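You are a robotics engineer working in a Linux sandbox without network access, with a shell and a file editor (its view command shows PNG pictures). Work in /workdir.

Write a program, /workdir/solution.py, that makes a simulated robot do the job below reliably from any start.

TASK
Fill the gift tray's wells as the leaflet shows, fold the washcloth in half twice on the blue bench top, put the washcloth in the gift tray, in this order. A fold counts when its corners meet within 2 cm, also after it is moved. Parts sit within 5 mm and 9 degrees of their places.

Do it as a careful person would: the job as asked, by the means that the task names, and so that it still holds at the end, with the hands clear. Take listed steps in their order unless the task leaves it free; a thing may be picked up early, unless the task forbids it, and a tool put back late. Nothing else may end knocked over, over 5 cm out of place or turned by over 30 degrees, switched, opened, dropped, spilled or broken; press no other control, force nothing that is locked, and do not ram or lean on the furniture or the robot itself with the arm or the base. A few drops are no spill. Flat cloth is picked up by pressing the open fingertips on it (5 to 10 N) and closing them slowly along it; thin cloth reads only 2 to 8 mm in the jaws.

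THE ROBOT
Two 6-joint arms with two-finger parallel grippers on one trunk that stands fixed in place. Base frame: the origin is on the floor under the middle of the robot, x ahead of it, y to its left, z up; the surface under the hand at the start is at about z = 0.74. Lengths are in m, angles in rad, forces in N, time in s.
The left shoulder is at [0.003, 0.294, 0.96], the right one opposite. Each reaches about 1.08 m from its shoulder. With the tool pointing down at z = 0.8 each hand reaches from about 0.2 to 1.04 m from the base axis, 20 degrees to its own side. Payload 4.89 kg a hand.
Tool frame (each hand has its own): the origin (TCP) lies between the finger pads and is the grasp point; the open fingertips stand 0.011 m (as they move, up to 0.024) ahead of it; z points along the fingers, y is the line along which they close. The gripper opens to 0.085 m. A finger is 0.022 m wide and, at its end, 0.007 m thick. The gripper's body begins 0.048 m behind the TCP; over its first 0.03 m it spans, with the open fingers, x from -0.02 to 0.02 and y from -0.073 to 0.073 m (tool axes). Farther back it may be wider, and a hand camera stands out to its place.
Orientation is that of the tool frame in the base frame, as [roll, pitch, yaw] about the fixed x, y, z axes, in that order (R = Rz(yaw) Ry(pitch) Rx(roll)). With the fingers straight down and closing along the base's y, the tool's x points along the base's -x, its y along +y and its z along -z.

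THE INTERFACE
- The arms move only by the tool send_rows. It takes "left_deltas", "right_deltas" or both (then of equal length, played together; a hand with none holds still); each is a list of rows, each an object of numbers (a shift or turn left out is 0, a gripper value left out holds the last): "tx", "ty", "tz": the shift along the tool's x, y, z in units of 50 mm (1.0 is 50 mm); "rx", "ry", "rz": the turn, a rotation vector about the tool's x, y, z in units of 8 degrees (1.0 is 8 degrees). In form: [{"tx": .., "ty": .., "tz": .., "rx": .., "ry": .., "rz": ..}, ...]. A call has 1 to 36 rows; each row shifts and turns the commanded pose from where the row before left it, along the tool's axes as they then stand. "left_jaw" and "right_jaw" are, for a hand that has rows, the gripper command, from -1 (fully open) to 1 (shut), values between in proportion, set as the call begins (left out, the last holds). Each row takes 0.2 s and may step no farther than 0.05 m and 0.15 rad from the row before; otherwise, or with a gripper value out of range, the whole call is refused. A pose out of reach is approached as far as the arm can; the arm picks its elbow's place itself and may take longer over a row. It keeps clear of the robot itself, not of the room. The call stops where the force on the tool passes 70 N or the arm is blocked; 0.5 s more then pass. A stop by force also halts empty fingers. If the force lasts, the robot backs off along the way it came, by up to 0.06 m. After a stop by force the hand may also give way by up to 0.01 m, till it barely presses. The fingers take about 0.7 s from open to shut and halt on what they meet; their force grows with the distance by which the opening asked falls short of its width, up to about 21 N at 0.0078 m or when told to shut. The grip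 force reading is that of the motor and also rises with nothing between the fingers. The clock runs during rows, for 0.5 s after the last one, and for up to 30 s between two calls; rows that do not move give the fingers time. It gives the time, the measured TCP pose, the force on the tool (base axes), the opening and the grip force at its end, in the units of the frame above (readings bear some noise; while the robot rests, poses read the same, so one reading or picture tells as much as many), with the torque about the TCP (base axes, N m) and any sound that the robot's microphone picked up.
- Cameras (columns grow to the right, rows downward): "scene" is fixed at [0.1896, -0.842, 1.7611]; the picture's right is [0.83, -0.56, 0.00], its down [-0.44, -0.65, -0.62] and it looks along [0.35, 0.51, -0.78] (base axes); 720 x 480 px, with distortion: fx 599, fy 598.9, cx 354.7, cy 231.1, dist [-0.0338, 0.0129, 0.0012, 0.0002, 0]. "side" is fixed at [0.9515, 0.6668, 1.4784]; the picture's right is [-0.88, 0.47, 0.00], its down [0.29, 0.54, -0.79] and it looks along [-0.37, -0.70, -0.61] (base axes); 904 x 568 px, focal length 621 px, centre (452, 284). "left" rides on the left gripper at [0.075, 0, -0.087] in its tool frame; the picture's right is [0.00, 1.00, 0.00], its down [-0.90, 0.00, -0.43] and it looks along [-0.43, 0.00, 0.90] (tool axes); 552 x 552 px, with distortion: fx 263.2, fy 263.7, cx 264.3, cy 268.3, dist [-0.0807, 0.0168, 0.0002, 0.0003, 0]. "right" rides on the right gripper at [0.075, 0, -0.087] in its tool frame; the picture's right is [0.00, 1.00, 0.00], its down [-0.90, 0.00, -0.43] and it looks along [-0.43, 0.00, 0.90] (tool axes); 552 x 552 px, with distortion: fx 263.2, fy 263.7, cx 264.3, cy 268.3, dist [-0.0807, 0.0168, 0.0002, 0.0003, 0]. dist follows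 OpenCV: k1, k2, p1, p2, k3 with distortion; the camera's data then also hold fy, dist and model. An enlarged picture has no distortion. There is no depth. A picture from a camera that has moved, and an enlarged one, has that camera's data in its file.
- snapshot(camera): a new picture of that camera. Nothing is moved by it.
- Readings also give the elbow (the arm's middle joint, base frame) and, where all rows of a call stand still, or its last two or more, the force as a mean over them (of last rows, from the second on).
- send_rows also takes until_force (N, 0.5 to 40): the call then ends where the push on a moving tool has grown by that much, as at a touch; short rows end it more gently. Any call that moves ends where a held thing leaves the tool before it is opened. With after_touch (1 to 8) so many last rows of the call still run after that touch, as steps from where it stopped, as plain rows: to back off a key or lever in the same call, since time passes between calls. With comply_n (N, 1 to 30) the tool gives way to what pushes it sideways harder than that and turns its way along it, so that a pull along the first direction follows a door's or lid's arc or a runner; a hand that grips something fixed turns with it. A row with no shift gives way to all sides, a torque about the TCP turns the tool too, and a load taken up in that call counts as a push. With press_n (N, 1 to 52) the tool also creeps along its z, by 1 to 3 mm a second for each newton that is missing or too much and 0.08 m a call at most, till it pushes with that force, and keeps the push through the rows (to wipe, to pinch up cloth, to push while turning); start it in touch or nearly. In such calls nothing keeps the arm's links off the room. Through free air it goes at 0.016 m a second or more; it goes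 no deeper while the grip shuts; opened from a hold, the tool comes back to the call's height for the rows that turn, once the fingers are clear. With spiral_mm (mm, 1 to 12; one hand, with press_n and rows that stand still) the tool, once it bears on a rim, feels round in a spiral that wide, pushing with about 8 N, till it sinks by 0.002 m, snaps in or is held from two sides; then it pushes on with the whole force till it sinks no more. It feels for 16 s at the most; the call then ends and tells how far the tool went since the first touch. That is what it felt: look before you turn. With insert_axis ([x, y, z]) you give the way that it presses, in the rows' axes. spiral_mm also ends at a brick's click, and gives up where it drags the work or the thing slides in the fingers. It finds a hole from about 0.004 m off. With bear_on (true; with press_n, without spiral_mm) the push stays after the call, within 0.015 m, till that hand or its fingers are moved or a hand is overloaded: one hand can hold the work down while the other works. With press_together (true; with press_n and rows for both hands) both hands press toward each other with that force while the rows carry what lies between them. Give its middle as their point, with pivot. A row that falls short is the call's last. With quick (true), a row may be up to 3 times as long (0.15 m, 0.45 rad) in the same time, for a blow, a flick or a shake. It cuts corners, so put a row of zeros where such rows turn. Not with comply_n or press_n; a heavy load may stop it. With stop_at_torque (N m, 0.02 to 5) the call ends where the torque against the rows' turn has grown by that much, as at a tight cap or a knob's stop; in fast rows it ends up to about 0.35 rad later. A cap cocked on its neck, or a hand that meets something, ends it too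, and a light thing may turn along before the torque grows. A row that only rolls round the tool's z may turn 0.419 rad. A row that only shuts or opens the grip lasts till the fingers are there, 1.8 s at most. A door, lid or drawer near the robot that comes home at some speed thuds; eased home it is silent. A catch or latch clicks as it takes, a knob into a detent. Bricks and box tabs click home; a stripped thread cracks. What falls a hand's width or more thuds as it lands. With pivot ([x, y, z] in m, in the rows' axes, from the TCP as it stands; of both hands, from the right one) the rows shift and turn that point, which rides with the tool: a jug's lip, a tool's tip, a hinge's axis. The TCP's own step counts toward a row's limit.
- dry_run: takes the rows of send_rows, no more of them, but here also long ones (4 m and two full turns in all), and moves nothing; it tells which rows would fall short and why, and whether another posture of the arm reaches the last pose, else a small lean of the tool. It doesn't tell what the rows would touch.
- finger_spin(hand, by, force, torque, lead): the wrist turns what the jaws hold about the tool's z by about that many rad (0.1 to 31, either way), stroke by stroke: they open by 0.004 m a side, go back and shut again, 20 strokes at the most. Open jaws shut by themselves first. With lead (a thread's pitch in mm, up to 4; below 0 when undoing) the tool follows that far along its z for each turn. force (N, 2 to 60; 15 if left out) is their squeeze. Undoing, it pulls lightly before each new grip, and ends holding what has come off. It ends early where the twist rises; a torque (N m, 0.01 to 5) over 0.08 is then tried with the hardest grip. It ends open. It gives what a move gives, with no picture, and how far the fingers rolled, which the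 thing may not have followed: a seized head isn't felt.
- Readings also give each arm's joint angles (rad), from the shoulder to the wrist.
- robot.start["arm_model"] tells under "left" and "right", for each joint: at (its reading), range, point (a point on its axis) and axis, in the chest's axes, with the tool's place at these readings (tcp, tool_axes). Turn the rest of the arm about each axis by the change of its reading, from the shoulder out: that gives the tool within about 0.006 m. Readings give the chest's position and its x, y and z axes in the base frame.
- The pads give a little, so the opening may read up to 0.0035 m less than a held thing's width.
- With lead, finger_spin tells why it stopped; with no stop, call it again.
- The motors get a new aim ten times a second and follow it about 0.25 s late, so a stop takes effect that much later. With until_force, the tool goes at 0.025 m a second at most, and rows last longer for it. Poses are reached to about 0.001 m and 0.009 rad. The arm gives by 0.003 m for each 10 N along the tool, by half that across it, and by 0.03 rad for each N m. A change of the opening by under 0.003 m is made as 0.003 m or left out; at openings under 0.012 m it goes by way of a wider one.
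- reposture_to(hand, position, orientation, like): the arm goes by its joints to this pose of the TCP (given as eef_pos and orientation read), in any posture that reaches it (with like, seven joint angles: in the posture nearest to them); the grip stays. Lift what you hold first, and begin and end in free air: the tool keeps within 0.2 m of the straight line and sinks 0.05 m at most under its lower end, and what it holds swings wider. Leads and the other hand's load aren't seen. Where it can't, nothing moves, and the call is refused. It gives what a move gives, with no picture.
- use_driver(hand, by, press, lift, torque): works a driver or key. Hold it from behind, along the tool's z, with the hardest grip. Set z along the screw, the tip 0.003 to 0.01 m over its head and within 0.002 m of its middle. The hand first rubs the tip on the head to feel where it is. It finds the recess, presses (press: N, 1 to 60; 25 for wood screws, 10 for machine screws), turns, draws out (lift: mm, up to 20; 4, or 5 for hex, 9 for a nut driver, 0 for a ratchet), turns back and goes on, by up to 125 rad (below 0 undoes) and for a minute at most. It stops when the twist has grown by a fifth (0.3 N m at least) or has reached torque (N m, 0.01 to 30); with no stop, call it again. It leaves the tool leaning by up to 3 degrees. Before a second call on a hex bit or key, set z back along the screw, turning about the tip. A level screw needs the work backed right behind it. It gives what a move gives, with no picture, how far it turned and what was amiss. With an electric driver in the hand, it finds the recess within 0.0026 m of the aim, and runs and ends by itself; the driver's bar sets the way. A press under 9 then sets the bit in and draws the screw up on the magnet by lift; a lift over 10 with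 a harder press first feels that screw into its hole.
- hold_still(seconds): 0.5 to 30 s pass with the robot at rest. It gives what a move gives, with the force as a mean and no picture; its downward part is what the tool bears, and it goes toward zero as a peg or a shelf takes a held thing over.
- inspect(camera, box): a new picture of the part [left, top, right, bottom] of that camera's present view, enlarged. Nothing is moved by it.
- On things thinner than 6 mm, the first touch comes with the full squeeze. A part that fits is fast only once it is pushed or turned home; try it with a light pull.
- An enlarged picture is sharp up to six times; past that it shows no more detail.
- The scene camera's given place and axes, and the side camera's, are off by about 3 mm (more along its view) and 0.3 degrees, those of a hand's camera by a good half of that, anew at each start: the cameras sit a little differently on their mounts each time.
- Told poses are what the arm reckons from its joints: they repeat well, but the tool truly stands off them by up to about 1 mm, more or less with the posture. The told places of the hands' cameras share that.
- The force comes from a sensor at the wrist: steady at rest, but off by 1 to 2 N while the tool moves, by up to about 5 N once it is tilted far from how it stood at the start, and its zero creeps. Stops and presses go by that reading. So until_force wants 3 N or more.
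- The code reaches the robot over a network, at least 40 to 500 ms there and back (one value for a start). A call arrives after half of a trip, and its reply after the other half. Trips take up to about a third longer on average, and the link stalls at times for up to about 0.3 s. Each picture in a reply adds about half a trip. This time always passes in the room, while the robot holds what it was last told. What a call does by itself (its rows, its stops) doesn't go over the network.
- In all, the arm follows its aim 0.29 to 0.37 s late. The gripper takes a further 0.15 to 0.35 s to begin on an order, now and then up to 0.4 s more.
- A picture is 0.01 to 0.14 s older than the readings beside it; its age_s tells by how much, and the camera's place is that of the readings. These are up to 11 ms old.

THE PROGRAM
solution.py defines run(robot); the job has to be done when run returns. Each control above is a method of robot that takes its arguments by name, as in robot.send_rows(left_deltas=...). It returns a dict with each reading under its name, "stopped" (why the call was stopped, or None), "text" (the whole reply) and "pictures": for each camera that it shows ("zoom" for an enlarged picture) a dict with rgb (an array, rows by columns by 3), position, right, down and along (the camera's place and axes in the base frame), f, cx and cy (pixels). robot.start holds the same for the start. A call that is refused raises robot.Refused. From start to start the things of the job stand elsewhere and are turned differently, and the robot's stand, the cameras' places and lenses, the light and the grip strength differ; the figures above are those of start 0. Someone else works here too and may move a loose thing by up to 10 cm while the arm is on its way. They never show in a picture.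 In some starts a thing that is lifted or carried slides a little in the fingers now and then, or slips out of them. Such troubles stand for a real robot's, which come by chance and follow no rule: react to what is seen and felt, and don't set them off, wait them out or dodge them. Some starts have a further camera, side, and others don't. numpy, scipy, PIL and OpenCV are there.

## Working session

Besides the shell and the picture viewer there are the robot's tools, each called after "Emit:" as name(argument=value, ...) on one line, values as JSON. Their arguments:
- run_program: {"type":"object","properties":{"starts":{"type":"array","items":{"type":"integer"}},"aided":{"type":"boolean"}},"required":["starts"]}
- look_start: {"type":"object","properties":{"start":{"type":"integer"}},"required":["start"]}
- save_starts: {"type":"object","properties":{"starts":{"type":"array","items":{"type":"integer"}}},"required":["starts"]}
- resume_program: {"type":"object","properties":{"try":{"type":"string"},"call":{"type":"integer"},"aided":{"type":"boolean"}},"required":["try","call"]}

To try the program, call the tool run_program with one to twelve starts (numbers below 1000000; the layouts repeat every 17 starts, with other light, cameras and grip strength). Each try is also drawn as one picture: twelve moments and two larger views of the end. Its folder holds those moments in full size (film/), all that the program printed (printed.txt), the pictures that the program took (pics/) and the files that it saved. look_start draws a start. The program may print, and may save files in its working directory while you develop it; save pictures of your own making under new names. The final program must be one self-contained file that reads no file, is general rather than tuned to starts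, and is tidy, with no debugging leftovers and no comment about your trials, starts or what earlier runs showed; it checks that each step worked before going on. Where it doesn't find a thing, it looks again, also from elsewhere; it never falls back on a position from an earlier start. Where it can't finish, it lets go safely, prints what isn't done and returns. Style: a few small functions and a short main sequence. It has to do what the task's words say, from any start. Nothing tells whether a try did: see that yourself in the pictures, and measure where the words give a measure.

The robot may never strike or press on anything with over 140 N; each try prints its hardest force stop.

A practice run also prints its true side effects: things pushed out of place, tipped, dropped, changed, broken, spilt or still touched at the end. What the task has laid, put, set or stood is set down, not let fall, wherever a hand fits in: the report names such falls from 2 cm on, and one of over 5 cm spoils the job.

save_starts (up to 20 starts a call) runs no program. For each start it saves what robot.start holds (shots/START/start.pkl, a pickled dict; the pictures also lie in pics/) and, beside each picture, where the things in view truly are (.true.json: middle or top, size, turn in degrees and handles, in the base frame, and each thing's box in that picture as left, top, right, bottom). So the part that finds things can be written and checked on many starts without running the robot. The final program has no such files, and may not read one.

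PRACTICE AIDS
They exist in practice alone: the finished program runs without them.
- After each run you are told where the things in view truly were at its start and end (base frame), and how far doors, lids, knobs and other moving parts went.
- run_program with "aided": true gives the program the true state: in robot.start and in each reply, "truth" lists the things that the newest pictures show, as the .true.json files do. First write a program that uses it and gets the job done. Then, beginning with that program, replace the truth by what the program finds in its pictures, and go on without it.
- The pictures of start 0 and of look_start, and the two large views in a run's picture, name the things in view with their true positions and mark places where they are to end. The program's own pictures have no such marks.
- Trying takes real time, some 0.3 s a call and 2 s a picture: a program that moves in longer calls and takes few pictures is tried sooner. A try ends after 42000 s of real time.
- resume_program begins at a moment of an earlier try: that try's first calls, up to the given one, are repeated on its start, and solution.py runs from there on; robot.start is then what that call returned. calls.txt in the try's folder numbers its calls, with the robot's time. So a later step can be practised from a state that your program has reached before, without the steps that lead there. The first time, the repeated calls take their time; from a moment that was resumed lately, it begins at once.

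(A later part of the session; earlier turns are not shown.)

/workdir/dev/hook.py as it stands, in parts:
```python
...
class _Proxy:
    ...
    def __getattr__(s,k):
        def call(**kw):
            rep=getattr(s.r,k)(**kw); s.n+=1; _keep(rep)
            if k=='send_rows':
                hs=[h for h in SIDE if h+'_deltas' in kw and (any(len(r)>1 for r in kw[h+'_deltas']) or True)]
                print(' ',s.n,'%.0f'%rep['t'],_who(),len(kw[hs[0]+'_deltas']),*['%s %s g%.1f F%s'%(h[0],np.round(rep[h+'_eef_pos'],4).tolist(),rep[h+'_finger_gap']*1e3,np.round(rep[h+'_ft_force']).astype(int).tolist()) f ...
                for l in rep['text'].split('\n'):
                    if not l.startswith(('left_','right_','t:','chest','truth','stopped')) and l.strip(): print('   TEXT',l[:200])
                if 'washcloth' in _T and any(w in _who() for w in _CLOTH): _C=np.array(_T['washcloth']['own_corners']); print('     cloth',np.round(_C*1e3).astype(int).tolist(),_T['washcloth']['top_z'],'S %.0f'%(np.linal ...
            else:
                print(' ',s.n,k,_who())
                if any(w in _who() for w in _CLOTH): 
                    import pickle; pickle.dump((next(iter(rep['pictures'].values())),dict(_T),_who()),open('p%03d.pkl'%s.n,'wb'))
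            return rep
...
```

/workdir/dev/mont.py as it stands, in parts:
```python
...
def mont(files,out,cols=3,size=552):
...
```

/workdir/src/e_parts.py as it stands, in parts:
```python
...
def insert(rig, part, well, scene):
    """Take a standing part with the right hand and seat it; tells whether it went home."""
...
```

```bash
cd /workdir && ls runs | tail -12; cut -c1-260 runs/015_start2/log.txt | sed -n 1,200p
```

```text
014_start11
014_start14
014_start2
014_start7
015_start1
015_start10
015_start11
015_start15
015_start2
015_start3
015_start4
015_start8
  1 2 calibrate/survey 5 l [0.6001, 0.2699, 1.1998] g85.2 F[0, 0, 0] r [0.6005, -0.3803, 1.2003] g85.2 F[0, 1, 0] 
   TEXT left joints allow a turn about the tool's z of: [2.967, -2.967]
   TEXT right joints allow a turn about the tool's z of: [3.142, -2.793]
  2 snapshot calibrate/survey
  3 snapshot calibrate/survey
> survey tray [779.3, -477.4] 66.2 parts {'pink': [953.0, 210.0], 'blue': [853.0, 269.0], 'yellow': [699.0, 345.0], 'purple': [549.0, 307.0], 'green': [773.0, 166.0], 'red': [628.0, 410.0]}
  4 7 calibrate 14 l [0.5196, 0.5597, 1.1502] g85.2 F[0, 0, 0] r [0.6939, -0.4709, 0.9143] g85.2 F[0, 0, 1] 
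   TEXT left joints allow a turn about the tool's z of: [2.443, -3.491]
   TEXT right joints allow a turn about the tool's z of: [1.745, -4.363]
  5 snapshot calibrate
  6 10 calibrate 12 l [0.5203, 0.5595, 1.15] g85.2 F[0, 0, 0] r [0.7251, -0.4418, 0.9161] g85.2 F[-1, 0, 0] 
   TEXT left joints allow a turn about the tool's z of: [2.443, -3.491]
   TEXT right joints allow a turn about the tool's z of: [3.142, -2.793]
  7 snapshot calibrate
  8 14 calibrate 12 l [0.5195, 0.5609, 1.1502] g85.2 F[0, 0, 0] r [0.6965, -0.4096, 0.9145] g85.2 F[0, 0, 0] 
   TEXT left joints allow a turn about the tool's z of: [2.443, -3.491]
   TEXT right joints allow a turn about the tool's z of: [4.712, -1.222]
  9 snapshot calibrate
> fit_wells [779.0, -475.9] 66.1 mis 0.17 [0.1, -0.2, -0.7, 1.9, -1.9, -0.4] err [1.0, 0.1]
  10 18 survey 13 l [0.5986, 0.269, 1.1996] g85.2 F[0, 0, 0] r [0.6008, -0.38, 1.2008] g85.2 F[0, 1, 0] 
   TEXT left joints allow a turn about the tool's z of: [2.967, -2.967]
   TEXT right joints allow a turn about the tool's z of: [3.142, -2.793]
  11 snapshot survey
  12 snapshot survey
> survey tray [780.1, -475.6] 66.2 parts {'pink': [952.0, 210.0], 'blue': [852.0, 269.0], 'yellow': [699.0, 345.0], 'purple': [549.0, 307.0], 'green': [773.0, 165.0], 'red': [627.0, 410.0]}
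  13 23 bring_cloth_near/measure_cloth 9 l [0.5202, 0.5598, 1.1501] g85.2 F[0, 0, 0] r [0.7944, -0.0476, 1.0812] g85.2 F[0, 0, 0] 
   TEXT left joints allow a turn about the tool's z of: [2.443, -3.491]
   TEXT right joints allow a turn about the tool's z of: [2.618, -3.316]
     cloth [[606, 54, 743], [673, -212, 743], [943, -146, 743], [876, 124, 744]] 0.748 S 393
  14 snapshot bring_cloth_near/measure_cloth
> find_cloth [774.6, -45.8] yaw 14.1 size [275.8, 272.0] true [[-139.1, 137.9], [-139.1, -136.4], [138.9, -138.3], [139.8, 139.9]]
  15 28 bring_cloth_near/touch_down 14 l [0.68, 0.0337, 0.9162] g29.6 F[0, 0, 0] r [0.7315, -0.1583, 0.9141] g30.0 F[0, 1, 1] 
   TEXT left joints allow a turn about the tool's z of: [2.094, -4.014]
   TEXT right joints allow a turn about the tool's z of: [4.538, -1.396]
     cloth [[606, 54, 743], [673, -212, 743], [943, -146, 743], [876, 124, 744]] 0.748 S 393
  16 30 bring_cloth_near/touch_down 5 l [0.6821, 0.034, 0.7721] g29.6 F[0, 0, 0] r [0.7313, -0.1598, 0.7712] g30.0 F[0, 1, 0] 
   TEXT left joints allow a turn about the tool's z of: [2.094, -4.014]
   TEXT right joints allow a turn about the tool's z of: [4.538, -1.396]
     cloth [[606, 54, 743], [673, -212, 743], [943, -146, 743], [876, 124, 744]] 0.748 S 393
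  17 snapshot bring_cloth_near/touch_down
> lies_as_measured True
  18 32 bring_cloth_near/touch_down 5 l [0.6825, 0.034, 0.7671] g30.0 F[-1, 0, 5] r [0.7316, -0.1595, 0.7676] g30.4 F[-1, 0, 5] 
   TEXT left joints allow a turn about the tool's z of: [2.094, -4.014]
   TEXT right joints allow a turn about the tool's z of: [4.538, -1.396]
     cloth [[606, 55, 744], [673, -212, 743], [943, -146, 743], [876, 124, 744]] 0.747 S 393
  19 37 bring_cloth_near 22 l [0.6303, 0.1191, 0.7668] g30.0 F[1, -2, 5] r [0.6307, -0.0812, 0.7674] g30.4 F[1, -1, 6] 
   TEXT left joints allow a turn about the tool's z of: [1.745, -4.363]
   TEXT right joints allow a turn about the tool's z of: [4.189, -1.745]
     cloth [[562, 144, 744], [562, -119, 743], [838, -126, 743], [839, 153, 744]] 0.748 S 388
  20 39 bring_cloth_near 5 l [0.63, 0.1196, 0.9125] g29.6 F[0, 0, -1] r [0.6296, -0.0809, 0.9127] g30.0 F[0, 1, 0] 
   TEXT left joints allow a turn about the tool's z of: [1.745, -4.363]
   TEXT right joints allow a turn about the tool's z of: [4.189, -1.745]
     cloth [[564, 151, 743], [561, -119, 743], [838, -127, 743], [840, 153, 744]] 0.748 S 390
  21 43 bring_cloth_near/measure_cloth 12 l [0.5209, 0.5607, 1.1495] g29.6 F[0, 0, 0] r [0.7207, 0.0209, 1.0793] g30.0 F[-1, 1, 0] 
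   TEXT left joints allow a turn about the tool's z of: [2.443, -3.491]
   TEXT right joints allow a turn about the tool's z of: [2.618, -3.491]
     cloth [[564, 151, 743], [561, -119, 743], [838, -127, 743], [840, 153, 744]] 0.748 S 390
  22 snapshot bring_cloth_near/measure_cloth
> find_cloth [702.5, 14.5] yaw -0.7 size [273.8, 269.1] true [[-140.1, 134.8], [-139.9, -135.2], [137.2, -139.8], [135.8, 140.2]]
  23 47 bring_cloth_near/touch_down 12 l [0.6318, 0.1158, 0.9147] g29.6 F[0, 0, 0] r [0.6319, -0.0848, 0.9154] g30.0 F[0, 0, 0] 
   TEXT left joints allow a turn about the tool's z of: [1.745, -4.363]
   TEXT right joints allow a turn about the tool's z of: [4.189, -1.745]
     cloth [[564, 151, 743], [561, -119, 743], [838, -127, 743], [840, 153, 744]] 0.748 S 390
  24 50 bring_cloth_near/touch_down 5 l [0.6338, 0.1148, 0.772] g29.6 F[0, 0, 0] r [0.6309, -0.0853, 0.772] g30.0 F[0, 0, 1] 
   TEXT left joints allow a turn about the tool's z of: [1.745, -4.363]
   TEXT right joints allow a turn about the tool's z of: [4.189, -1.745]
     cloth [[564, 151, 743], [561, -119, 743], [838, -127, 743], [840, 153, 744]] 0.748 S 390
  25 snapshot bring_cloth_near/touch_down
> lies_as_measured True
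  26 52 bring_cloth_near/touch_down 5 l [0.634, 0.1148, 0.7672] g30.0 F[-1, 0, 4] r [0.6309, -0.0851, 0.7676] g30.0 F[-1, 0, 5] 
   TEXT left joints allow a turn about the tool's z of: [1.745, -4.363]
   TEXT right joints allow a turn about the tool's z of: [4.189, -1.745]
     cloth [[564, 151, 743], [562, -119, 743], [838, -127, 743], [840, 153, 744]] 0.748 S 390
  27 54 bring_cloth_near 4 l [0.6122, 0.1204, 0.7668] g30.0 F[1, -1, 5] r [0.6135, -0.0798, 0.7676] g30.4 F[1, 0, 4] 
   TEXT left joints allow a turn about the tool's z of: [1.745, -4.189]
   TEXT right joints allow a turn about the tool's z of: [4.189, -1.745]
     cloth [[543, 155, 743], [546, -116, 743], [822, -121, 743], [818, 156, 747]] 0.753 S 392
  28 56 bring_cloth_near 5 l [0.6128, 0.1201, 0.9129] g29.6 F[0, 0, 0] r [0.6132, -0.08, 0.9127] g30.0 F[0, 0, 0] 
   TEXT left joints allow a turn about the tool's z of: [1.745, -4.189]
   TEXT right joints allow a turn about the tool's z of: [4.189, -1.745]
     cloth [[543, 156, 743], [545, -117, 743], [821, -121, 743], [818, 156, 747]] 0.753 S 392
  29 60 bring_cloth_near/measure_cloth 12 l [0.5185, 0.5582, 1.1501] g29.6 F[0, 0, 0] r [0.7026, 0.0199, 1.0798] g30.0 F[0, 0, 0] 
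   TEXT left joints allow a turn about the tool's z of: [2.443, -3.491]
   TEXT right joints allow a turn about the tool's z of: [2.618, -3.491]
     cloth [[543, 156, 743], [545, -117, 743], [821, -121, 743], [818, 156, 747]] 0.753 S 392
  30 snapshot bring_cloth_near/measure_cloth
> find_cloth [684.3, 18.7] yaw -0.3 size [274.2, 270.2] true [[-142.0, 136.5], [-138.5, -136.5], [137.5, -139.0], [133.0, 138.0]]
  31 64 bring_cloth_near/touch_down 12 l [0.6169, 0.1217, 0.9145] g29.6 F[0, 0, 0] r [0.6143, -0.0802, 0.9146] g30.0 F[0, 1, 0] 
   TEXT left joints allow a turn about the tool's z of: [1.745, -4.363]
   TEXT right joints allow a turn about the tool's z of: [4.189, -1.745]
     cloth [[543, 156, 743], [545, -117, 743], [821, -121, 743], [818, 156, 747]] 0.753 S 392
  32 67 bring_cloth_near/touch_down 5 l [0.6152, 0.1182, 0.772] g29.6 F[0, 0, 0] r [0.6142, -0.0813, 0.7715] g30.0 F[0, 0, 1] 
   TEXT left joints allow a turn about the tool's z of: [1.745, -4.363]
   TEXT right joints allow a turn about the tool's z of: [4.189, -1.745]
     cloth [[543, 156, 743], [545, -117, 743], [821, -121, 743], [818, 156, 747]] 0.753 S 392
  33 snapshot bring_cloth_near/touch_down
> lies_as_measured True
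  34 70 bring_cloth_near/touch_down 5 l [0.6154, 0.1181, 0.767] g30.0 F[-1, 0, 5] r [0.6141, -0.0811, 0.768] g30.0 F[0, 0, 3] 
   TEXT left joints allow a turn about the tool's z of: [1.745, -4.363]
   TEXT right joints allow a turn about the tool's z of: [4.189, -1.745]
     cloth [[543, 156, 743], [545, -117, 743], [821, -121, 743], [818, 156, 747]] 0.753 S 392
  35 71 bring_cloth_near 4 l [0.5946, 0.1202, 0.7672] g30.0 F[2, 0, 4] r [0.5948, -0.0795, 0.7678] g30.4 F[0, 0, 3] 
   TEXT left joints allow a turn about the tool's z of: [1.745, -4.189]
   TEXT right joints allow a turn about the tool's z of: [4.189, -1.745]
     cloth [[523, 157, 743], [526, -116, 743], [803, -118, 743], [798, 151, 765]] 0.765 S 392
  36 73 bring_cloth_near 5 l [0.5938, 0.1205, 0.9128] g29.6 F[0, 0, 0] r [0.5938, -0.0792, 0.9134] g30.0 F[-1, 0, 0] 
   TEXT left joints allow a turn about the tool's z of: [1.745, -4.189]
   TEXT right joints allow a turn about the tool's z of: [4.189, -1.745]
     cloth [[523, 157, 743], [526, -116, 743], [803, -118, 743], [797, 150, 765]] 0.765 S 392
  37 77 bring_cloth_near/measure_cloth 12 l [0.5197, 0.5591, 1.151] g29.6 F[0, 0, 0] r [0.6854, 0.0206, 1.0793] g30.0 F[0, 0, 0] 
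   TEXT left joints allow a turn about the tool's z of: [2.443, -3.491]
   TEXT right joints allow a turn about the tool's z of: [2.618, -3.491]
     cloth [[523, 157, 743], [526, -116, 743], [803, -118, 743], [797, 150, 765]] 0.765 S 392
  38 snapshot bring_cloth_near/measure_cloth
> find_cloth [664.6, 20.7] yaw -0.0 size [274.6, 271.5] true [[-141.8, 136.2], [-138.5, -136.8], [138.5, -138.6], [132.3, 129.4]]
  39 81 bring_cloth_near/touch_down 12 l [0.5942, 0.1205, 0.9127] g29.6 F[0, 0, 0] r [0.5935, -0.0783, 0.9154] g30.0 F[0, 0, 1] 
   TEXT left joints allow a turn about the tool's z of: [1.745, -4.189]
   TEXT right joints allow a turn about the tool's z of: [4.189, -1.745]
     cloth [[523, 157, 743], [526, -116, 743], [803, -118, 743], [797, 150, 765]] 0.765 S 392
  40 83 bring_cloth_near/touch_down 5 l [0.5951, 0.1217, 0.7717] g29.6 F[0, 0, 0] r [0.5952, -0.0792, 0.7719] g30.0 F[-1, 0, 1] 
   TEXT left joints allow a turn about the tool's z of: [1.745, -4.189]
   TEXT right joints allow a turn about the tool's z of: [4.189, -1.745]
     cloth [[523, 157, 743], [526, -116, 743], [803, -118, 743], [797, 150, 765]] 0.765 S 392
  41 snapshot bring_cloth_near/touch_down
> lies_as_measured True
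  42 85 bring_cloth_near/touch_down 5 l [0.5953, 0.1215, 0.767] g30.0 F[-2, 0, 5] r [0.5954, -0.0795, 0.7675] g30.4 F[-1, 0, 6] 
   TEXT left joints allow a turn about the tool's z of: [1.745, -4.189]
   TEXT right joints allow a turn about the tool's z of: [4.189, -1.745]
     cloth [[523, 157, 743], [526, -116, 743], [803, -118, 743], [797, 150, 765]] 0.765 S 392
  43 87 bring_cloth_near 4 l [0.5761, 0.1206, 0.767] g30.0 F[1, 0, 4] r [0.5757, -0.0808, 0.7676] g30.4 F[2, 0, 5] 
   TEXT left joints allow a turn about the tool's z of: [1.745, -4.189]
   TEXT right joints allow a turn about the tool's z of: [4.189, -1.745]
     cloth [[505, 157, 743], [507, -118, 743], [784, -119, 743], [777, 146, 768]] 0.768 S 392
  44 89 bring_cloth_near 5 l [0.5741, 0.1199, 0.913] g29.6 F[0, 0, 0] r [0.5744, -0.0801, 0.9138] g30.0 F[0, 1, 0] 
   TEXT left joints allow a turn about the tool's z of: [1.745, -4.189]
   TEXT right joints allow a turn about the tool's z of: [4.189, -1.745]
     cloth [[503, 157, 743], [506, -118, 743], [783, -119, 743], [776, 146, 768]] 0.768 S 393
Not done: can't bring the washcloth within reach
  45 92  12 l [0.5176, 0.5584, 1.152] g29.6 F[0, 0, 0] r [0.5206, -0.5589, 1.1517] g30.0 F[-1, 0, 1] 
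   TEXT left joints allow a turn about the tool's z of: [2.443, -3.491]
   TEXT right joints allow a turn about the tool's z of: [3.491, -2.443]
```

```bash
cd /workdir && sed -i "s/if not l.startswith(('left_','right_','t:','chest','truth','stopped'))/if not l.startswith(('left_','right_','t:','chest','truth','stopped','left joints','right joints'))/" dev/hook.py; grep -v TEXT runs/015_start10/log.txt | cut -c1-230 | sed -n '/fold_toward/,$p'
```

```text
  15 26 fold_toward_robot/pinch/touch_down 14 l [0.6941, 0.125, 0.9131] g30.1 F[0, 0, 0] r [0.7426, -0.0804, 0.9149] g30.1 F[0, 0, 0] 
     cloth [[433, 96, 743], [495, -172, 743], [766, -111, 743], [704, 160, 744]] 0.748 S 392
  16 28 fold_toward_robot/pinch/touch_down 5 l [0.6956, 0.1238, 0.7729] g30.1 F[0, 0, 0] r [0.7428, -0.0813, 0.7722] g30.1 F[0, 0, 0] 
     cloth [[433, 96, 743], [495, -172, 743], [766, -111, 743], [704, 160, 744]] 0.748 S 392
  17 snapshot fold_toward_robot/pinch/touch_down
> lies_as_measured True
  18 30 fold_toward_robot/pinch/touch_down 5 l [0.6958, 0.124, 0.7664] g30.4 F[-1, 1, 7] r [0.7428, -0.0815, 0.7676] g30.1 F[0, 0, 6] 
     cloth [[433, 96, 743], [495, -172, 743], [766, -111, 743], [704, 160, 743]] 0.748 S 392
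  19 33 fold_toward_robot/pinch 2 l [0.6953, 0.1238, 0.7671] g12.1 F[0, 0, 7] r [0.7435, -0.0815, 0.768] g14.0 F[-1, 0, 7] 
     cloth [[441, 99, 743], [504, -172, 743], [762, -112, 744], [702, 157, 745]] 0.754 S 384
  20 35 fold_toward_robot/pinch 2 l [0.6955, 0.124, 0.7669] g4.0 F[2, -1, 6] r [0.7434, -0.0816, 0.7679] g4.0 F[-1, 0, 8] 
     cloth [[446, 100, 743], [509, -170, 743], [757, -112, 744], [699, 155, 743]] 0.756 S 376
> pinch True [4.0, 4.0]
  21 39 fold_toward_robot/swing_over 14 l [0.5123, 0.0745, 0.8224] g4.0 F[1, 0, 0] r [0.5588, -0.1304, 0.821] g4.0 F[1, -2, -2] 
     cloth [[445, 100, 743], [508, -170, 743], [580, -160, 802], [523, 109, 805]] 0.814 S 293
  22 snapshot fold_toward_robot/swing_over
  23 42 fold_toward_robot/swing_over 5 l [0.464, 0.0625, 0.7842] g4.0 F[1, 0, 0] r [0.5116, -0.1437, 0.7845] g4.0 F[2, -2, -1] 
     cloth [[445, 100, 743], [496, -172, 743], [535, -172, 766], [477, 98, 769]] 0.777 S 287
  24 43 fold_toward_robot/swing_over 1 l [0.4639, 0.0624, 0.7842] g30.1 F[1, 0, 0] r [0.5117, -0.1437, 0.7846] g30.1 F[1, -3, -2] 
     cloth [[445, 100, 744], [496, -172, 743], [511, -173, 780], [453, 91, 777]] 0.78 S 281
  25 45 fold_toward_robot/swing_over 7 l [0.4111, 0.0483, 0.9121] g30.1 F[1, 1, 0] r [0.4585, -0.1584, 0.9121] g30.1 F[1, -1, -1] 
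     cloth [[445, 101, 743], [496, -173, 743], [501, -179, 757], [439, 90, 755]] 0.758 S 286
  26 49 fold_toward_robot/measure_cloth 16 l [0.5176, 0.5607, 1.1497] g30.1 F[0, 0, 0] r [0.5604, -0.0198, 1.0801] g30.1 F[0, -1, 0] 
     cloth [[445, 101, 743], [496, -173, 743], [501, -179, 757], [439, 90, 755]] 0.758 S 286
  27 snapshot fold_toward_robot/measure_cloth
> find_cloth [538.1, -26.0] yaw 11.7 size [134.1, 281.5] true [[-65.5, 143.2], [-70.9, -135.4], [-67.3, -142.3], [-73.6, 133.7]]
  28 51 fold_to_the_right/pinch/touch_down 5 l [0.5206, 0.5598, 1.1499] g50.0 F[0, 0, 0] r [0.4982, 0.0814, 0.915] g50.0 F[0, 0, 0] 
     cloth [[445, 101, 743], [496, -173, 743], [501, -179, 757], [439, 90, 755]] 0.758 S 286
  29 53 fold_to_the_right/pinch/touch_down 5 r [0.4988, 0.0812, 0.7757] g50.0 F[0, 0, 0] 
     cloth [[445, 101, 743], [496, -173, 743], [501, -179, 757], [439, 90, 755]] 0.758 S 286
  30 snapshot fold_to_the_right/pinch/touch_down
> lies_as_measured True
  31 55 fold_to_the_right/pinch/touch_down 5 r [0.499, 0.0813, 0.7664] g50.4 F[-2, -1, 8] 
     cloth [[446, 101, 743], [496, -173, 743], [501, -179, 757], [439, 90, 754]] 0.758 S 285
  32 57 fold_to_the_right/pinch 2 r [0.4998, 0.0804, 0.7688] g34.0 F[2, -1, 9] 
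     cloth [[451, 103, 746], [493, -166, 743], [497, -172, 757], [444, 96, 757]] 0.76 S 279
  33 59 fold_to_the_right/pinch 2 r [0.4995, 0.0804, 0.7699] g16.0 F[1, -1, 9] 
     cloth [[455, 103, 748], [489, -155, 743], [493, -162, 757], [449, 100, 762]] 0.764 S 268
  34 61 fold_to_the_right/pinch 2 r [0.4994, 0.0809, 0.7699] g11.2 F[1, 0, 10] 
     cloth [[456, 102, 748], [488, -154, 743], [493, -161, 757], [450, 98, 763]] 0.766 S 266
> pinch True [11.2]
  35 64 fold_to_the_right/swing_over 11 r [0.5316, -0.0794, 0.8047] g10.1 F[0, 0, 1] 
     cloth [[482, -52, 788], [488, -154, 743], [493, -161, 757], [476, -68, 801]] 0.801 S 110
  36 snapshot fold_to_the_right/swing_over
  37 66 fold_to_the_right/swing_over 4 r [0.5406, -0.1208, 0.7845] g10.1 F[0, -1, 2] 
     cloth [[490, -94, 774], [491, -163, 743], [496, -170, 757], [485, -111, 785]] 0.796 S 76
  38 68 fold_to_the_right/swing_over 1 r [0.5402, -0.1213, 0.7845] g50.0 F[1, -1, 2] 
     cloth [[500, -154, 778], [491, -165, 743], [495, -172, 757], [497, -164, 772]] 0.782 S 19
  39 70 fold_to_the_right/swing_over 6 r [0.5494, -0.166, 0.9131] g50.0 F[0, -1, 1] 
     cloth [[500, -159, 764], [491, -165, 743], [494, -172, 753], [496, -168, 758]] 0.771 S 14
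  40 72 fold_to_the_right/measure_cloth 5 l [0.5204, 0.5599, 1.1499] g50.0 F[0, 0, 1] r [0.5684, -0.074, 1.079] g50.0 F[0, 0, 0] 
     cloth [[500, -159, 764], [491, -165, 743], [494, -172, 753], [496, -168, 758]] 0.771 S 14
  41 snapshot fold_to_the_right/measure_cloth
> find_cloth [549.0, -87.5] yaw 11.7 size [136.8, 137.7] true [[-62.4, -60.2], [-72.5, -64.2], [-70.9, -71.7], [-68.2, -68.2]]
  42 74 survey 8 l [0.6001, 0.2693, 1.1988] g84.8 F[1, 1, 0] r [0.5997, -0.3812, 1.1992] g85.1 F[0, -1, 0] 
  43 snapshot survey
  44 snapshot survey
> survey tray [588.3, -379.6] 352.4 parts {'pink': [877.0, 332.0], 'blue': [727.0, 354.0], 'yellow': [516.0, 384.0], 'purple': [815.0, 422.0], 'green': [681.0, 494.0], 'red': [673.0, 245.0]}
  45 78 lay_in_tray/pinch/touch_down 9 l [0.5201, 0.5609, 1.1488] g64.8 F[0, 0, 0] r [0.5223, -0.1213, 0.9142] g65.2 F[0, -1, 0] 
     cloth [[500, -159, 764], [491, -165, 743], [494, -172, 753], [496, -168, 758]] 0.771 S 14
  46 80 lay_in_tray/pinch/touch_down 5 r [0.5228, -0.1225, 0.7826] g65.2 F[0, 0, 0] 
     cloth [[500, -160, 761], [491, -165, 743], [494, -172, 752], [496, -168, 757]] 0.771 S 13
  47 snapshot lay_in_tray/pinch/touch_down
> lies_as_measured False
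  48 82 lay_in_tray/pinch/touch_down 5 r [0.5221, -0.1225, 0.9152] g65.2 F[0, 0, 0] 
     cloth [[500, -159, 764], [491, -165, 743], [494, -172, 753], [496, -168, 758]] 0.771 S 14
> pinch False [65.2]
  49 84 lay_in_tray/measure_cloth 4 l [0.5198, 0.56, 1.15] g64.8 F[0, 0, 0] r [0.5695, -0.0867, 1.0806] g65.2 F[0, 0, 0] 
     cloth [[500, -159, 764], [491, -165, 743], [494, -172, 753], [496, -168, 758]] 0.771 S 14
  50 snapshot lay_in_tray/measure_cloth
> find_cloth [548.7, -87.4] yaw 11.7 size [136.6, 137.7] true [[-62.2, -60.2], [-72.3, -64.3], [-70.7, -71.7], [-68.0, -68.2]]
  51 86 lay_in_tray/pinch/touch_down 4 l [0.52, 0.5598, 1.15] g64.8 F[0, 0, 0] r [0.5215, -0.1224, 0.9146] g65.2 F[0, 0, 0] 
     cloth [[500, -159, 764], [491, -165, 743], [494, -172, 753], [496, -168, 758]] 0.771 S 14
  52 87 lay_in_tray/pinch/touch_down 5 r [0.522, -0.1218, 0.7824] g65.2 F[0, 0, 1] 
     cloth [[500, -160, 761], [491, -165, 743], [494, -172, 752], [496, -169, 757]] 0.771 S 13
  53 snapshot lay_in_tray/pinch/touch_down
> lies_as_measured False
  54 89 lay_in_tray/pinch/touch_down 5 r [0.5209, -0.1216, 0.9156] g65.2 F[0, -1, 0] 
     cloth [[499, -159, 764], [491, -165, 743], [494, -172, 753], [496, -168, 758]] 0.771 S 14
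> pinch False [65.2]
  55 91 lay_in_tray/measure_cloth 4 l [0.5201, 0.5597, 1.1497] g64.8 F[0, 0, 0] r [0.568, -0.087, 1.0801] g65.2 F[0, 0, 0] 
     cloth [[499, -159, 764], [491, -165, 743], [494, -172, 753], [496, -168, 758]] 0.771 S 14
  56 snapshot lay_in_tray/measure_cloth
> find_cloth [548.7, -87.6] yaw 11.6 size [136.8, 137.7] true [[-63.1, -59.9], [-72.1, -64.1], [-70.6, -71.6], [-67.9, -68.1]]
  57 93 lay_in_tray/pinch/touch_down 4 l [0.5195, 0.5603, 1.1506] g64.8 F[0, 0, 0] r [0.5221, -0.1224, 0.9144] g65.2 F[0, -1, 0] 
     cloth [[499, -159, 764], [491, -165, 743], [494, -172, 753], [496, -168, 758]] 0.771 S 14
  58 95 lay_in_tray/pinch/touch_down 5 r [0.5217, -0.1229, 0.7832] g65.2 F[0, 0, 0] 
     cloth [[499, -159, 761], [491, -165, 743], [493, -172, 752], [495, -168, 757]] 0.771 S 14
  59 snapshot lay_in_tray/pinch/touch_down
> lies_as_measured False
  60 97 lay_in_tray/pinch/touch_down 5 r [0.522, -0.122, 0.9156] g65.2 F[0, 0, 0] 
     cloth [[499, -159, 764], [491, -165, 743], [494, -172, 753], [496, -168, 758]] 0.771 S 14
> pinch False [65.2]
  61 98 lay_in_tray/measure_cloth 4 l [0.5199, 0.5604, 1.1495] g64.8 F[0, 0, 0] r [0.5691, -0.0878, 1.0796] g65.2 F[0, 0, 0] 
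     cloth [[499, -159, 764], [491, -165, 743], [494, -172, 753], [496, -168, 758]] 0.771 S 14
  62 snapshot lay_in_tray/measure_cloth
> find_cloth [548.7, -87.6] yaw 11.7 size [136.6, 137.7] true [[-63.2, -59.8], [-72.2, -64.1], [-70.7, -71.5], [-68.0, -68.0]]
Not done: can't pinch all layers of the washcloth
  63 102  11 l [0.5201, 0.5592, 1.1505] g64.8 F[1, 0, 0] r [0.5209, -0.5598, 1.1509] g65.2 F[0, 0, 0] 
```

```bash
cd /workdir && cat dev/mont.py dev/data.py; ls runs/015_start10 runs/015_start10/film runs/015_start10/pics | head -80; for s in 1 3 4 8 11 15; do echo == $s; grep -E '^>|Not done' runs/015_start$s/log.txt | grep -v -E 'survey|fit_wells' | cut -c1-200; done
```

```text
import sys, cv2, numpy as np
def mont(files,out,cols=3,size=552):
    ims=[]
    for f in files:
        im=cv2.imread(f) if isinstance(f,str) else f
        k=size/max(im.shape[:2]); im=cv2.resize(im,None,fx=k,fy=k,interpolation=cv2.INTER_AREA if k<1 else cv2.INTER_CUBIC)
        if isinstance(f,str): cv2.putText(im,'/'.join(f.split('/')[-3::2])[-28:],(4,14),0,0.45,(0,255,255),1)
        ims.append(im)
    H=max(i.shape[0] for i in ims); W=max(i.shape[1] for i in ims)
    ims=[cv2.copyMakeBorder(i,0,H-i.shape[0],0,W-i.shape[1],0) for i in ims]
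    cols=min(cols,len(ims))
    while len(ims)%cols: ims.append(ims[0]*0)
    cv2.imwrite(out,np.vstack([np.hstack(ims[i:i+cols]) for i in range(0,len(ims),cols)]))
if __name__=='__main__':
    mont(sys.argv[4:],sys.argv[1],int(sys.argv[2]),int(sys.argv[3]))
import pickle,numpy as np,glob,cv2,sys
sys.path.insert(0,'/workdir/dev')
STARTS=[0,1,2,3,6,7,8,10,11,12,14,16]
def data(s): return pickle.load(open(f'/workdir/runs/013_start{s}/data.pkl','rb'))
NAME={'pink':'shampoo miniature','blue':'cologne miniature','yellow':'lotion miniature','purple':'bath salt jar','green':'face cream jar','red':'body scrub jar'}
def prog(*parts):
    g={}
    exec(compile(''.join(open(f).read()+'\n\n' for f in sorted(glob.glob('/workdir/src/*.py'))),'sol','exec'),g)
    return g
runs/015_start10:
calls.txt
film
film.png
log.txt
p014.pkl
p017.pkl
p022.pkl
p027.pkl
p030.pkl
p036.pkl
p041.pkl
p047.pkl
p050.pkl
p053.pkl
p056.pkl
p059.pkl
p062.pkl
pics
printed.txt
solution.py

runs/015_start10/film:
00_0s.png
01_13s.png
02_22s.png
03_35s.png
04_41s.png
05_55s.png
06_61s.png
07_74s.png
08_80s.png
09_91s.png
10_97s.png
11_102s.png

runs/015_start10/pics:
000_left.json
000_left.png
000_right.json
000_right.png
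000_scene.json
000_scene.png
000_side.json
000_side.png
002_left.json
002_left.png
003_right.json
003_right.png
006_right.json
006_right.png
008_right.json
008_right.png
011_right.json
011_right.png
013_left.json
013_left.png
014_right.json
014_right.png
017_right.json
017_right.png
021_right.json
021_right.png
027_right.json
027_right.png
034_right.json
034_right.png
037_right.json
037_right.png
045_right.json
045_right.png
051_right.json
051_right.png
054_left.json
054_left.png
055_right.json
055_right.png
059_right.json
059_right.png
062_right.json
== 1
> find_cloth [710.0, -120.9] yaw 12.0 size [275.2, 271.6] true [[-138.4, 137.7], [-137.6, -137.5], [140.3, -138.3], [141.1, 139.6]]
> lies_as_measured True
> pinch True [4.2, 5.7]
> find_cloth [650.7, -139.2] yaw 12.2 size [135.1, 280.7] true [[-62.5, 144.7], [-69.6, -134.1], [-67.0, -140.8], [-72.9, 134.6]]
> lies_as_measured True
> pinch True [9.9]
> find_cloth [662.0, -199.2] yaw 12.4 size [135.6, 139.2] true [[-62.3, -59.9], [-70.0, -62.3], [-69.5, -69.5], [-69.5, -69.5]]
> lies_as_measured True
> pinch True [17.9]
> find_cloth [713.9, -507.4] yaw -1.3 size [142.4, 141.2] true [[-63.8, -48.0], [-61.4, -64.0], [-69.5, -62.2], [-69.5, -62.2]]
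== 3
> find_cloth [746.2, -1.0] yaw 6.9 size [274.7, 271.1] true [[-137.6, 138.5], [-137.7, -136.4], [139.2, -137.8], [140.5, 139.1]]
> lies_as_measured True
> pinch True [5.2, 5.6]
> find_cloth [685.5, -13.8] yaw 6.4 size [133.8, 281.6] true [[-63.6, 144.9], [-70.9, -133.0], [-64.8, -141.8], [-72.9, 133.9]]
> lies_as_measured True
> pinch True [9.2]
> find_cloth [689.4, -77.7] yaw 8.0 size [134.9, 138.7] true [[-63.4, -60.1], [-69.9, -63.2], [-68.1, -71.5], [-68.9, -70.4]]
> lies_as_measured False
> pinch False [65.2]
> find_cloth [689.4, -77.5] yaw 8.0 size [134.6, 138.3] true [[-63.4, -60.2], [-69.9, -63.4], [-68.1, -71.7], [-68.9, -70.6]]
> lies_as_measured True
> pinch True [16.4]
> find_cloth [797.3, -474.1] yaw 44.8 size [139.7, 140.7] true [[-49.2, 64.4], [-70.4, 68.6], [-68.3, 66.5], [-68.3, 63.6]]
== 4
> find_cloth [698.3, 27.4] yaw -2.5 size [274.9, 271.2] true [[-140.3, 137.7], [-138.5, -137.5], [139.7, -137.5], [138.8, 140.7]]
> lies_as_measured True
> pinch True [4.0, 4.0]
> find_cloth [635.8, 25.9] yaw -2.9 size [133.8, 279.4] true [[-66.0, 143.0], [-70.1, -135.6], [-65.8, -140.4], [-73.6, 134.6]]
> lies_as_measured True
> pinch True [9.2]
> find_cloth [630.9, -37.7] yaw -0.9 size [135.2, 138.7] true [[-66.0, -56.4], [-70.8, -65.4], [-69.7, -70.4], [-68.7, -71.4]]
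> lies_as_measured True
> pinch True [16.8]
> find_cloth [685.6, -447.1] yaw 3.1 size [142.2, 139.8] true [[-65.0, -44.5], [-66.3, -67.4], [-67.3, -67.4], [-64.1, -64.5]]
== 8
> find_cloth [711.2, -96.9] yaw 19.2 size [275.1, 271.6] true [[-139.4, 138.5], [-137.8, -136.3], [139.2, -137.6], [139.9, 140.7]]
> lies_as_measured True
> pinch True [3.9, 5.3]
> find_cloth [655.2, -122.8] yaw 19.9 size [135.3, 280.2] true [[-63.6, 145.1], [-69.8, -133.4], [-66.5, -138.9], [-73.9, 137.2]]
> lies_as_measured True
> pinch True [9.2]
> find_cloth [674.5, -185.2] yaw 21.1 size [136.0, 139.9] true [[-62.6, -55.0], [-69.3, -64.2], [-70.2, -69.2], [-67.4, -70.3]]
> lies_as_measured False
> pinch False [65.2]
> find_cloth [674.4, -184.7] yaw 21.2 size [136.1, 139.9] true [[-61.8, -55.7], [-69.5, -64.5], [-70.3, -69.6], [-67.6, -70.6]]
> lies_as_measured True
> pinch False [65.5]
> find_cloth [674.5, -185.5] yaw 20.7 size [134.5, 138.2] true [[-66.2, -49.3], [-69.7, -64.0], [-70.2, -68.1], [-66.4, -69.5]]
> lies_as_measured True
> pinch True [16.5]
> find_cloth [661.5, -488.3] yaw 42.3 size [139.8, 139.2] true [[-64.6, -44.9], [-65.9, -62.7], [-66.9, -56.4], [-61.6, -63.9]]
== 11
> find_cloth [714.6, 57.0] yaw 7.2 size [274.9, 271.2] true [[-139.4, 138.5], [-139.7, -136.6], [138.2, -138.4], [139.9, 139.6]]
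> lies_as_measured True
> pinch True [4.1, 5.5]
> find_cloth [652.8, 44.8] yaw 7.4 size [134.6, 280.7] true [[-62.6, 145.4], [-71.5, -132.7], [-67.5, -140.3], [-73.0, 135.7]]
> lies_as_measured True
> pinch True [10.7]
> find_cloth [660.0, -17.5] yaw 8.6 size [135.9, 138.3] true [[-62.6, -58.8], [-72.2, -62.4], [-71.3, -69.6], [-69.3, -69.9]]
> lies_as_measured False
> pinch False [65.3]
> find_cloth [659.9, -17.3] yaw 8.5 size [135.7, 138.0] true [[-62.4, -59.1], [-72.0, -62.8], [-71.1, -70.0], [-69.1, -70.3]]
> lies_as_measured False
> pinch False [65.3]
> find_cloth [659.9, -17.3] yaw 8.5 size [135.6, 138.0] true [[-62.4, -59.1], [-72.0, -62.7], [-71.1, -70.0], [-69.1, -70.3]]
> lies_as_measured False
> pinch False [65.3]
> find_cloth [659.6, -17.3] yaw 8.5 size [135.4, 138.1] true [[-63.0, -59.0], [-71.7, -62.8], [-70.8, -70.0], [-68.8, -70.3]]
Not done: can't pinch all layers of the washcloth
== 15
> find_cloth [760.4, -20.7] yaw 12.0 size [274.9, 271.4] true [[-138.9, 137.6], [-138.0, -137.6], [139.9, -138.3], [140.6, 139.6]]
> lies_as_measured True
> pinch True [4.7, 4.0]
> find_cloth [700.4, -38.7] yaw 11.1 size [133.4, 281.5] true [[-64.9, 143.9], [-70.5, -134.3], [-66.0, -142.3], [-72.0, 134.0]]
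> lies_as_measured True
> pinch True [9.7]
> find_cloth [709.6, -101.2] yaw 11.5 size [135.0, 138.3] true [[-64.7, -59.2], [-70.8, -64.0], [-68.2, -71.7], [-68.6, -68.6]]
> lies_as_measured True
> pinch True [15.6]
> find_cloth [811.0, -375.6] yaw -7.8 size [133.4, 140.5] true [[43.7, -61.0], [64.2, -63.3], [56.8, -61.3], [58.2, -64.1]]
```

```bash
cd /workdir && cat > dev/pk.py <<'E'
import sys,pickle,numpy as np,cv2
sys.path.insert(0,'/workdir/dev')
from mont import mont
def load(f): return pickle.load(open(f,'rb'))
if __name__=='__main__':
    ims=[]
    for f in sys.argv[4:]:
        p,T,w=load(f); im=p['rgb'][...,::-1].copy(); cv2.putText(im,f[-22:]+' '+w[-30:],(4,14),0,0.45,(0,255,255),1); ims.append(im)
    mont(ims,sys.argv[1],int(sys.argv[2]),int(sys.argv[3]))
E
python3 dev/pk.py dev/m.png 3 552 runs/015_start10/p0{22,27,36,41,47}.pkl $(ls runs/015_start4/p*.pkl | tail -1); python3 -c "
import pickle
p,T,w=pickle.load(open('runs/015_start10/p041.pkl','rb'))
print(T['washcloth']); print(T['gift tray'])"
```

```text
{'name': 'washcloth', 'centre': [0.545, -0.088, 0.752], 'corners': [[0.466, -0.034, 0.754], [0.494, -0.172, 0.753], [0.627, -0.141, 0.743], [0.602, -0.009, 0.751]], 'top_z': 0.771, 'own_corners': [[0.5, -0.159, 0.764], [0.491, -0.165, 0.743], [0.494, -0.172, 0.753], [0.496, -0.168, 0.758]], 'lies_open': 0.27}
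{'name': 'gift tray', 'centre': [0.587, -0.38, 0.756], 'size': [0.19, 0.32, 0.032], 'yaw': -8.0, 'tilt': 0, 'foot_top_z': [0.74, 0.772]}
```

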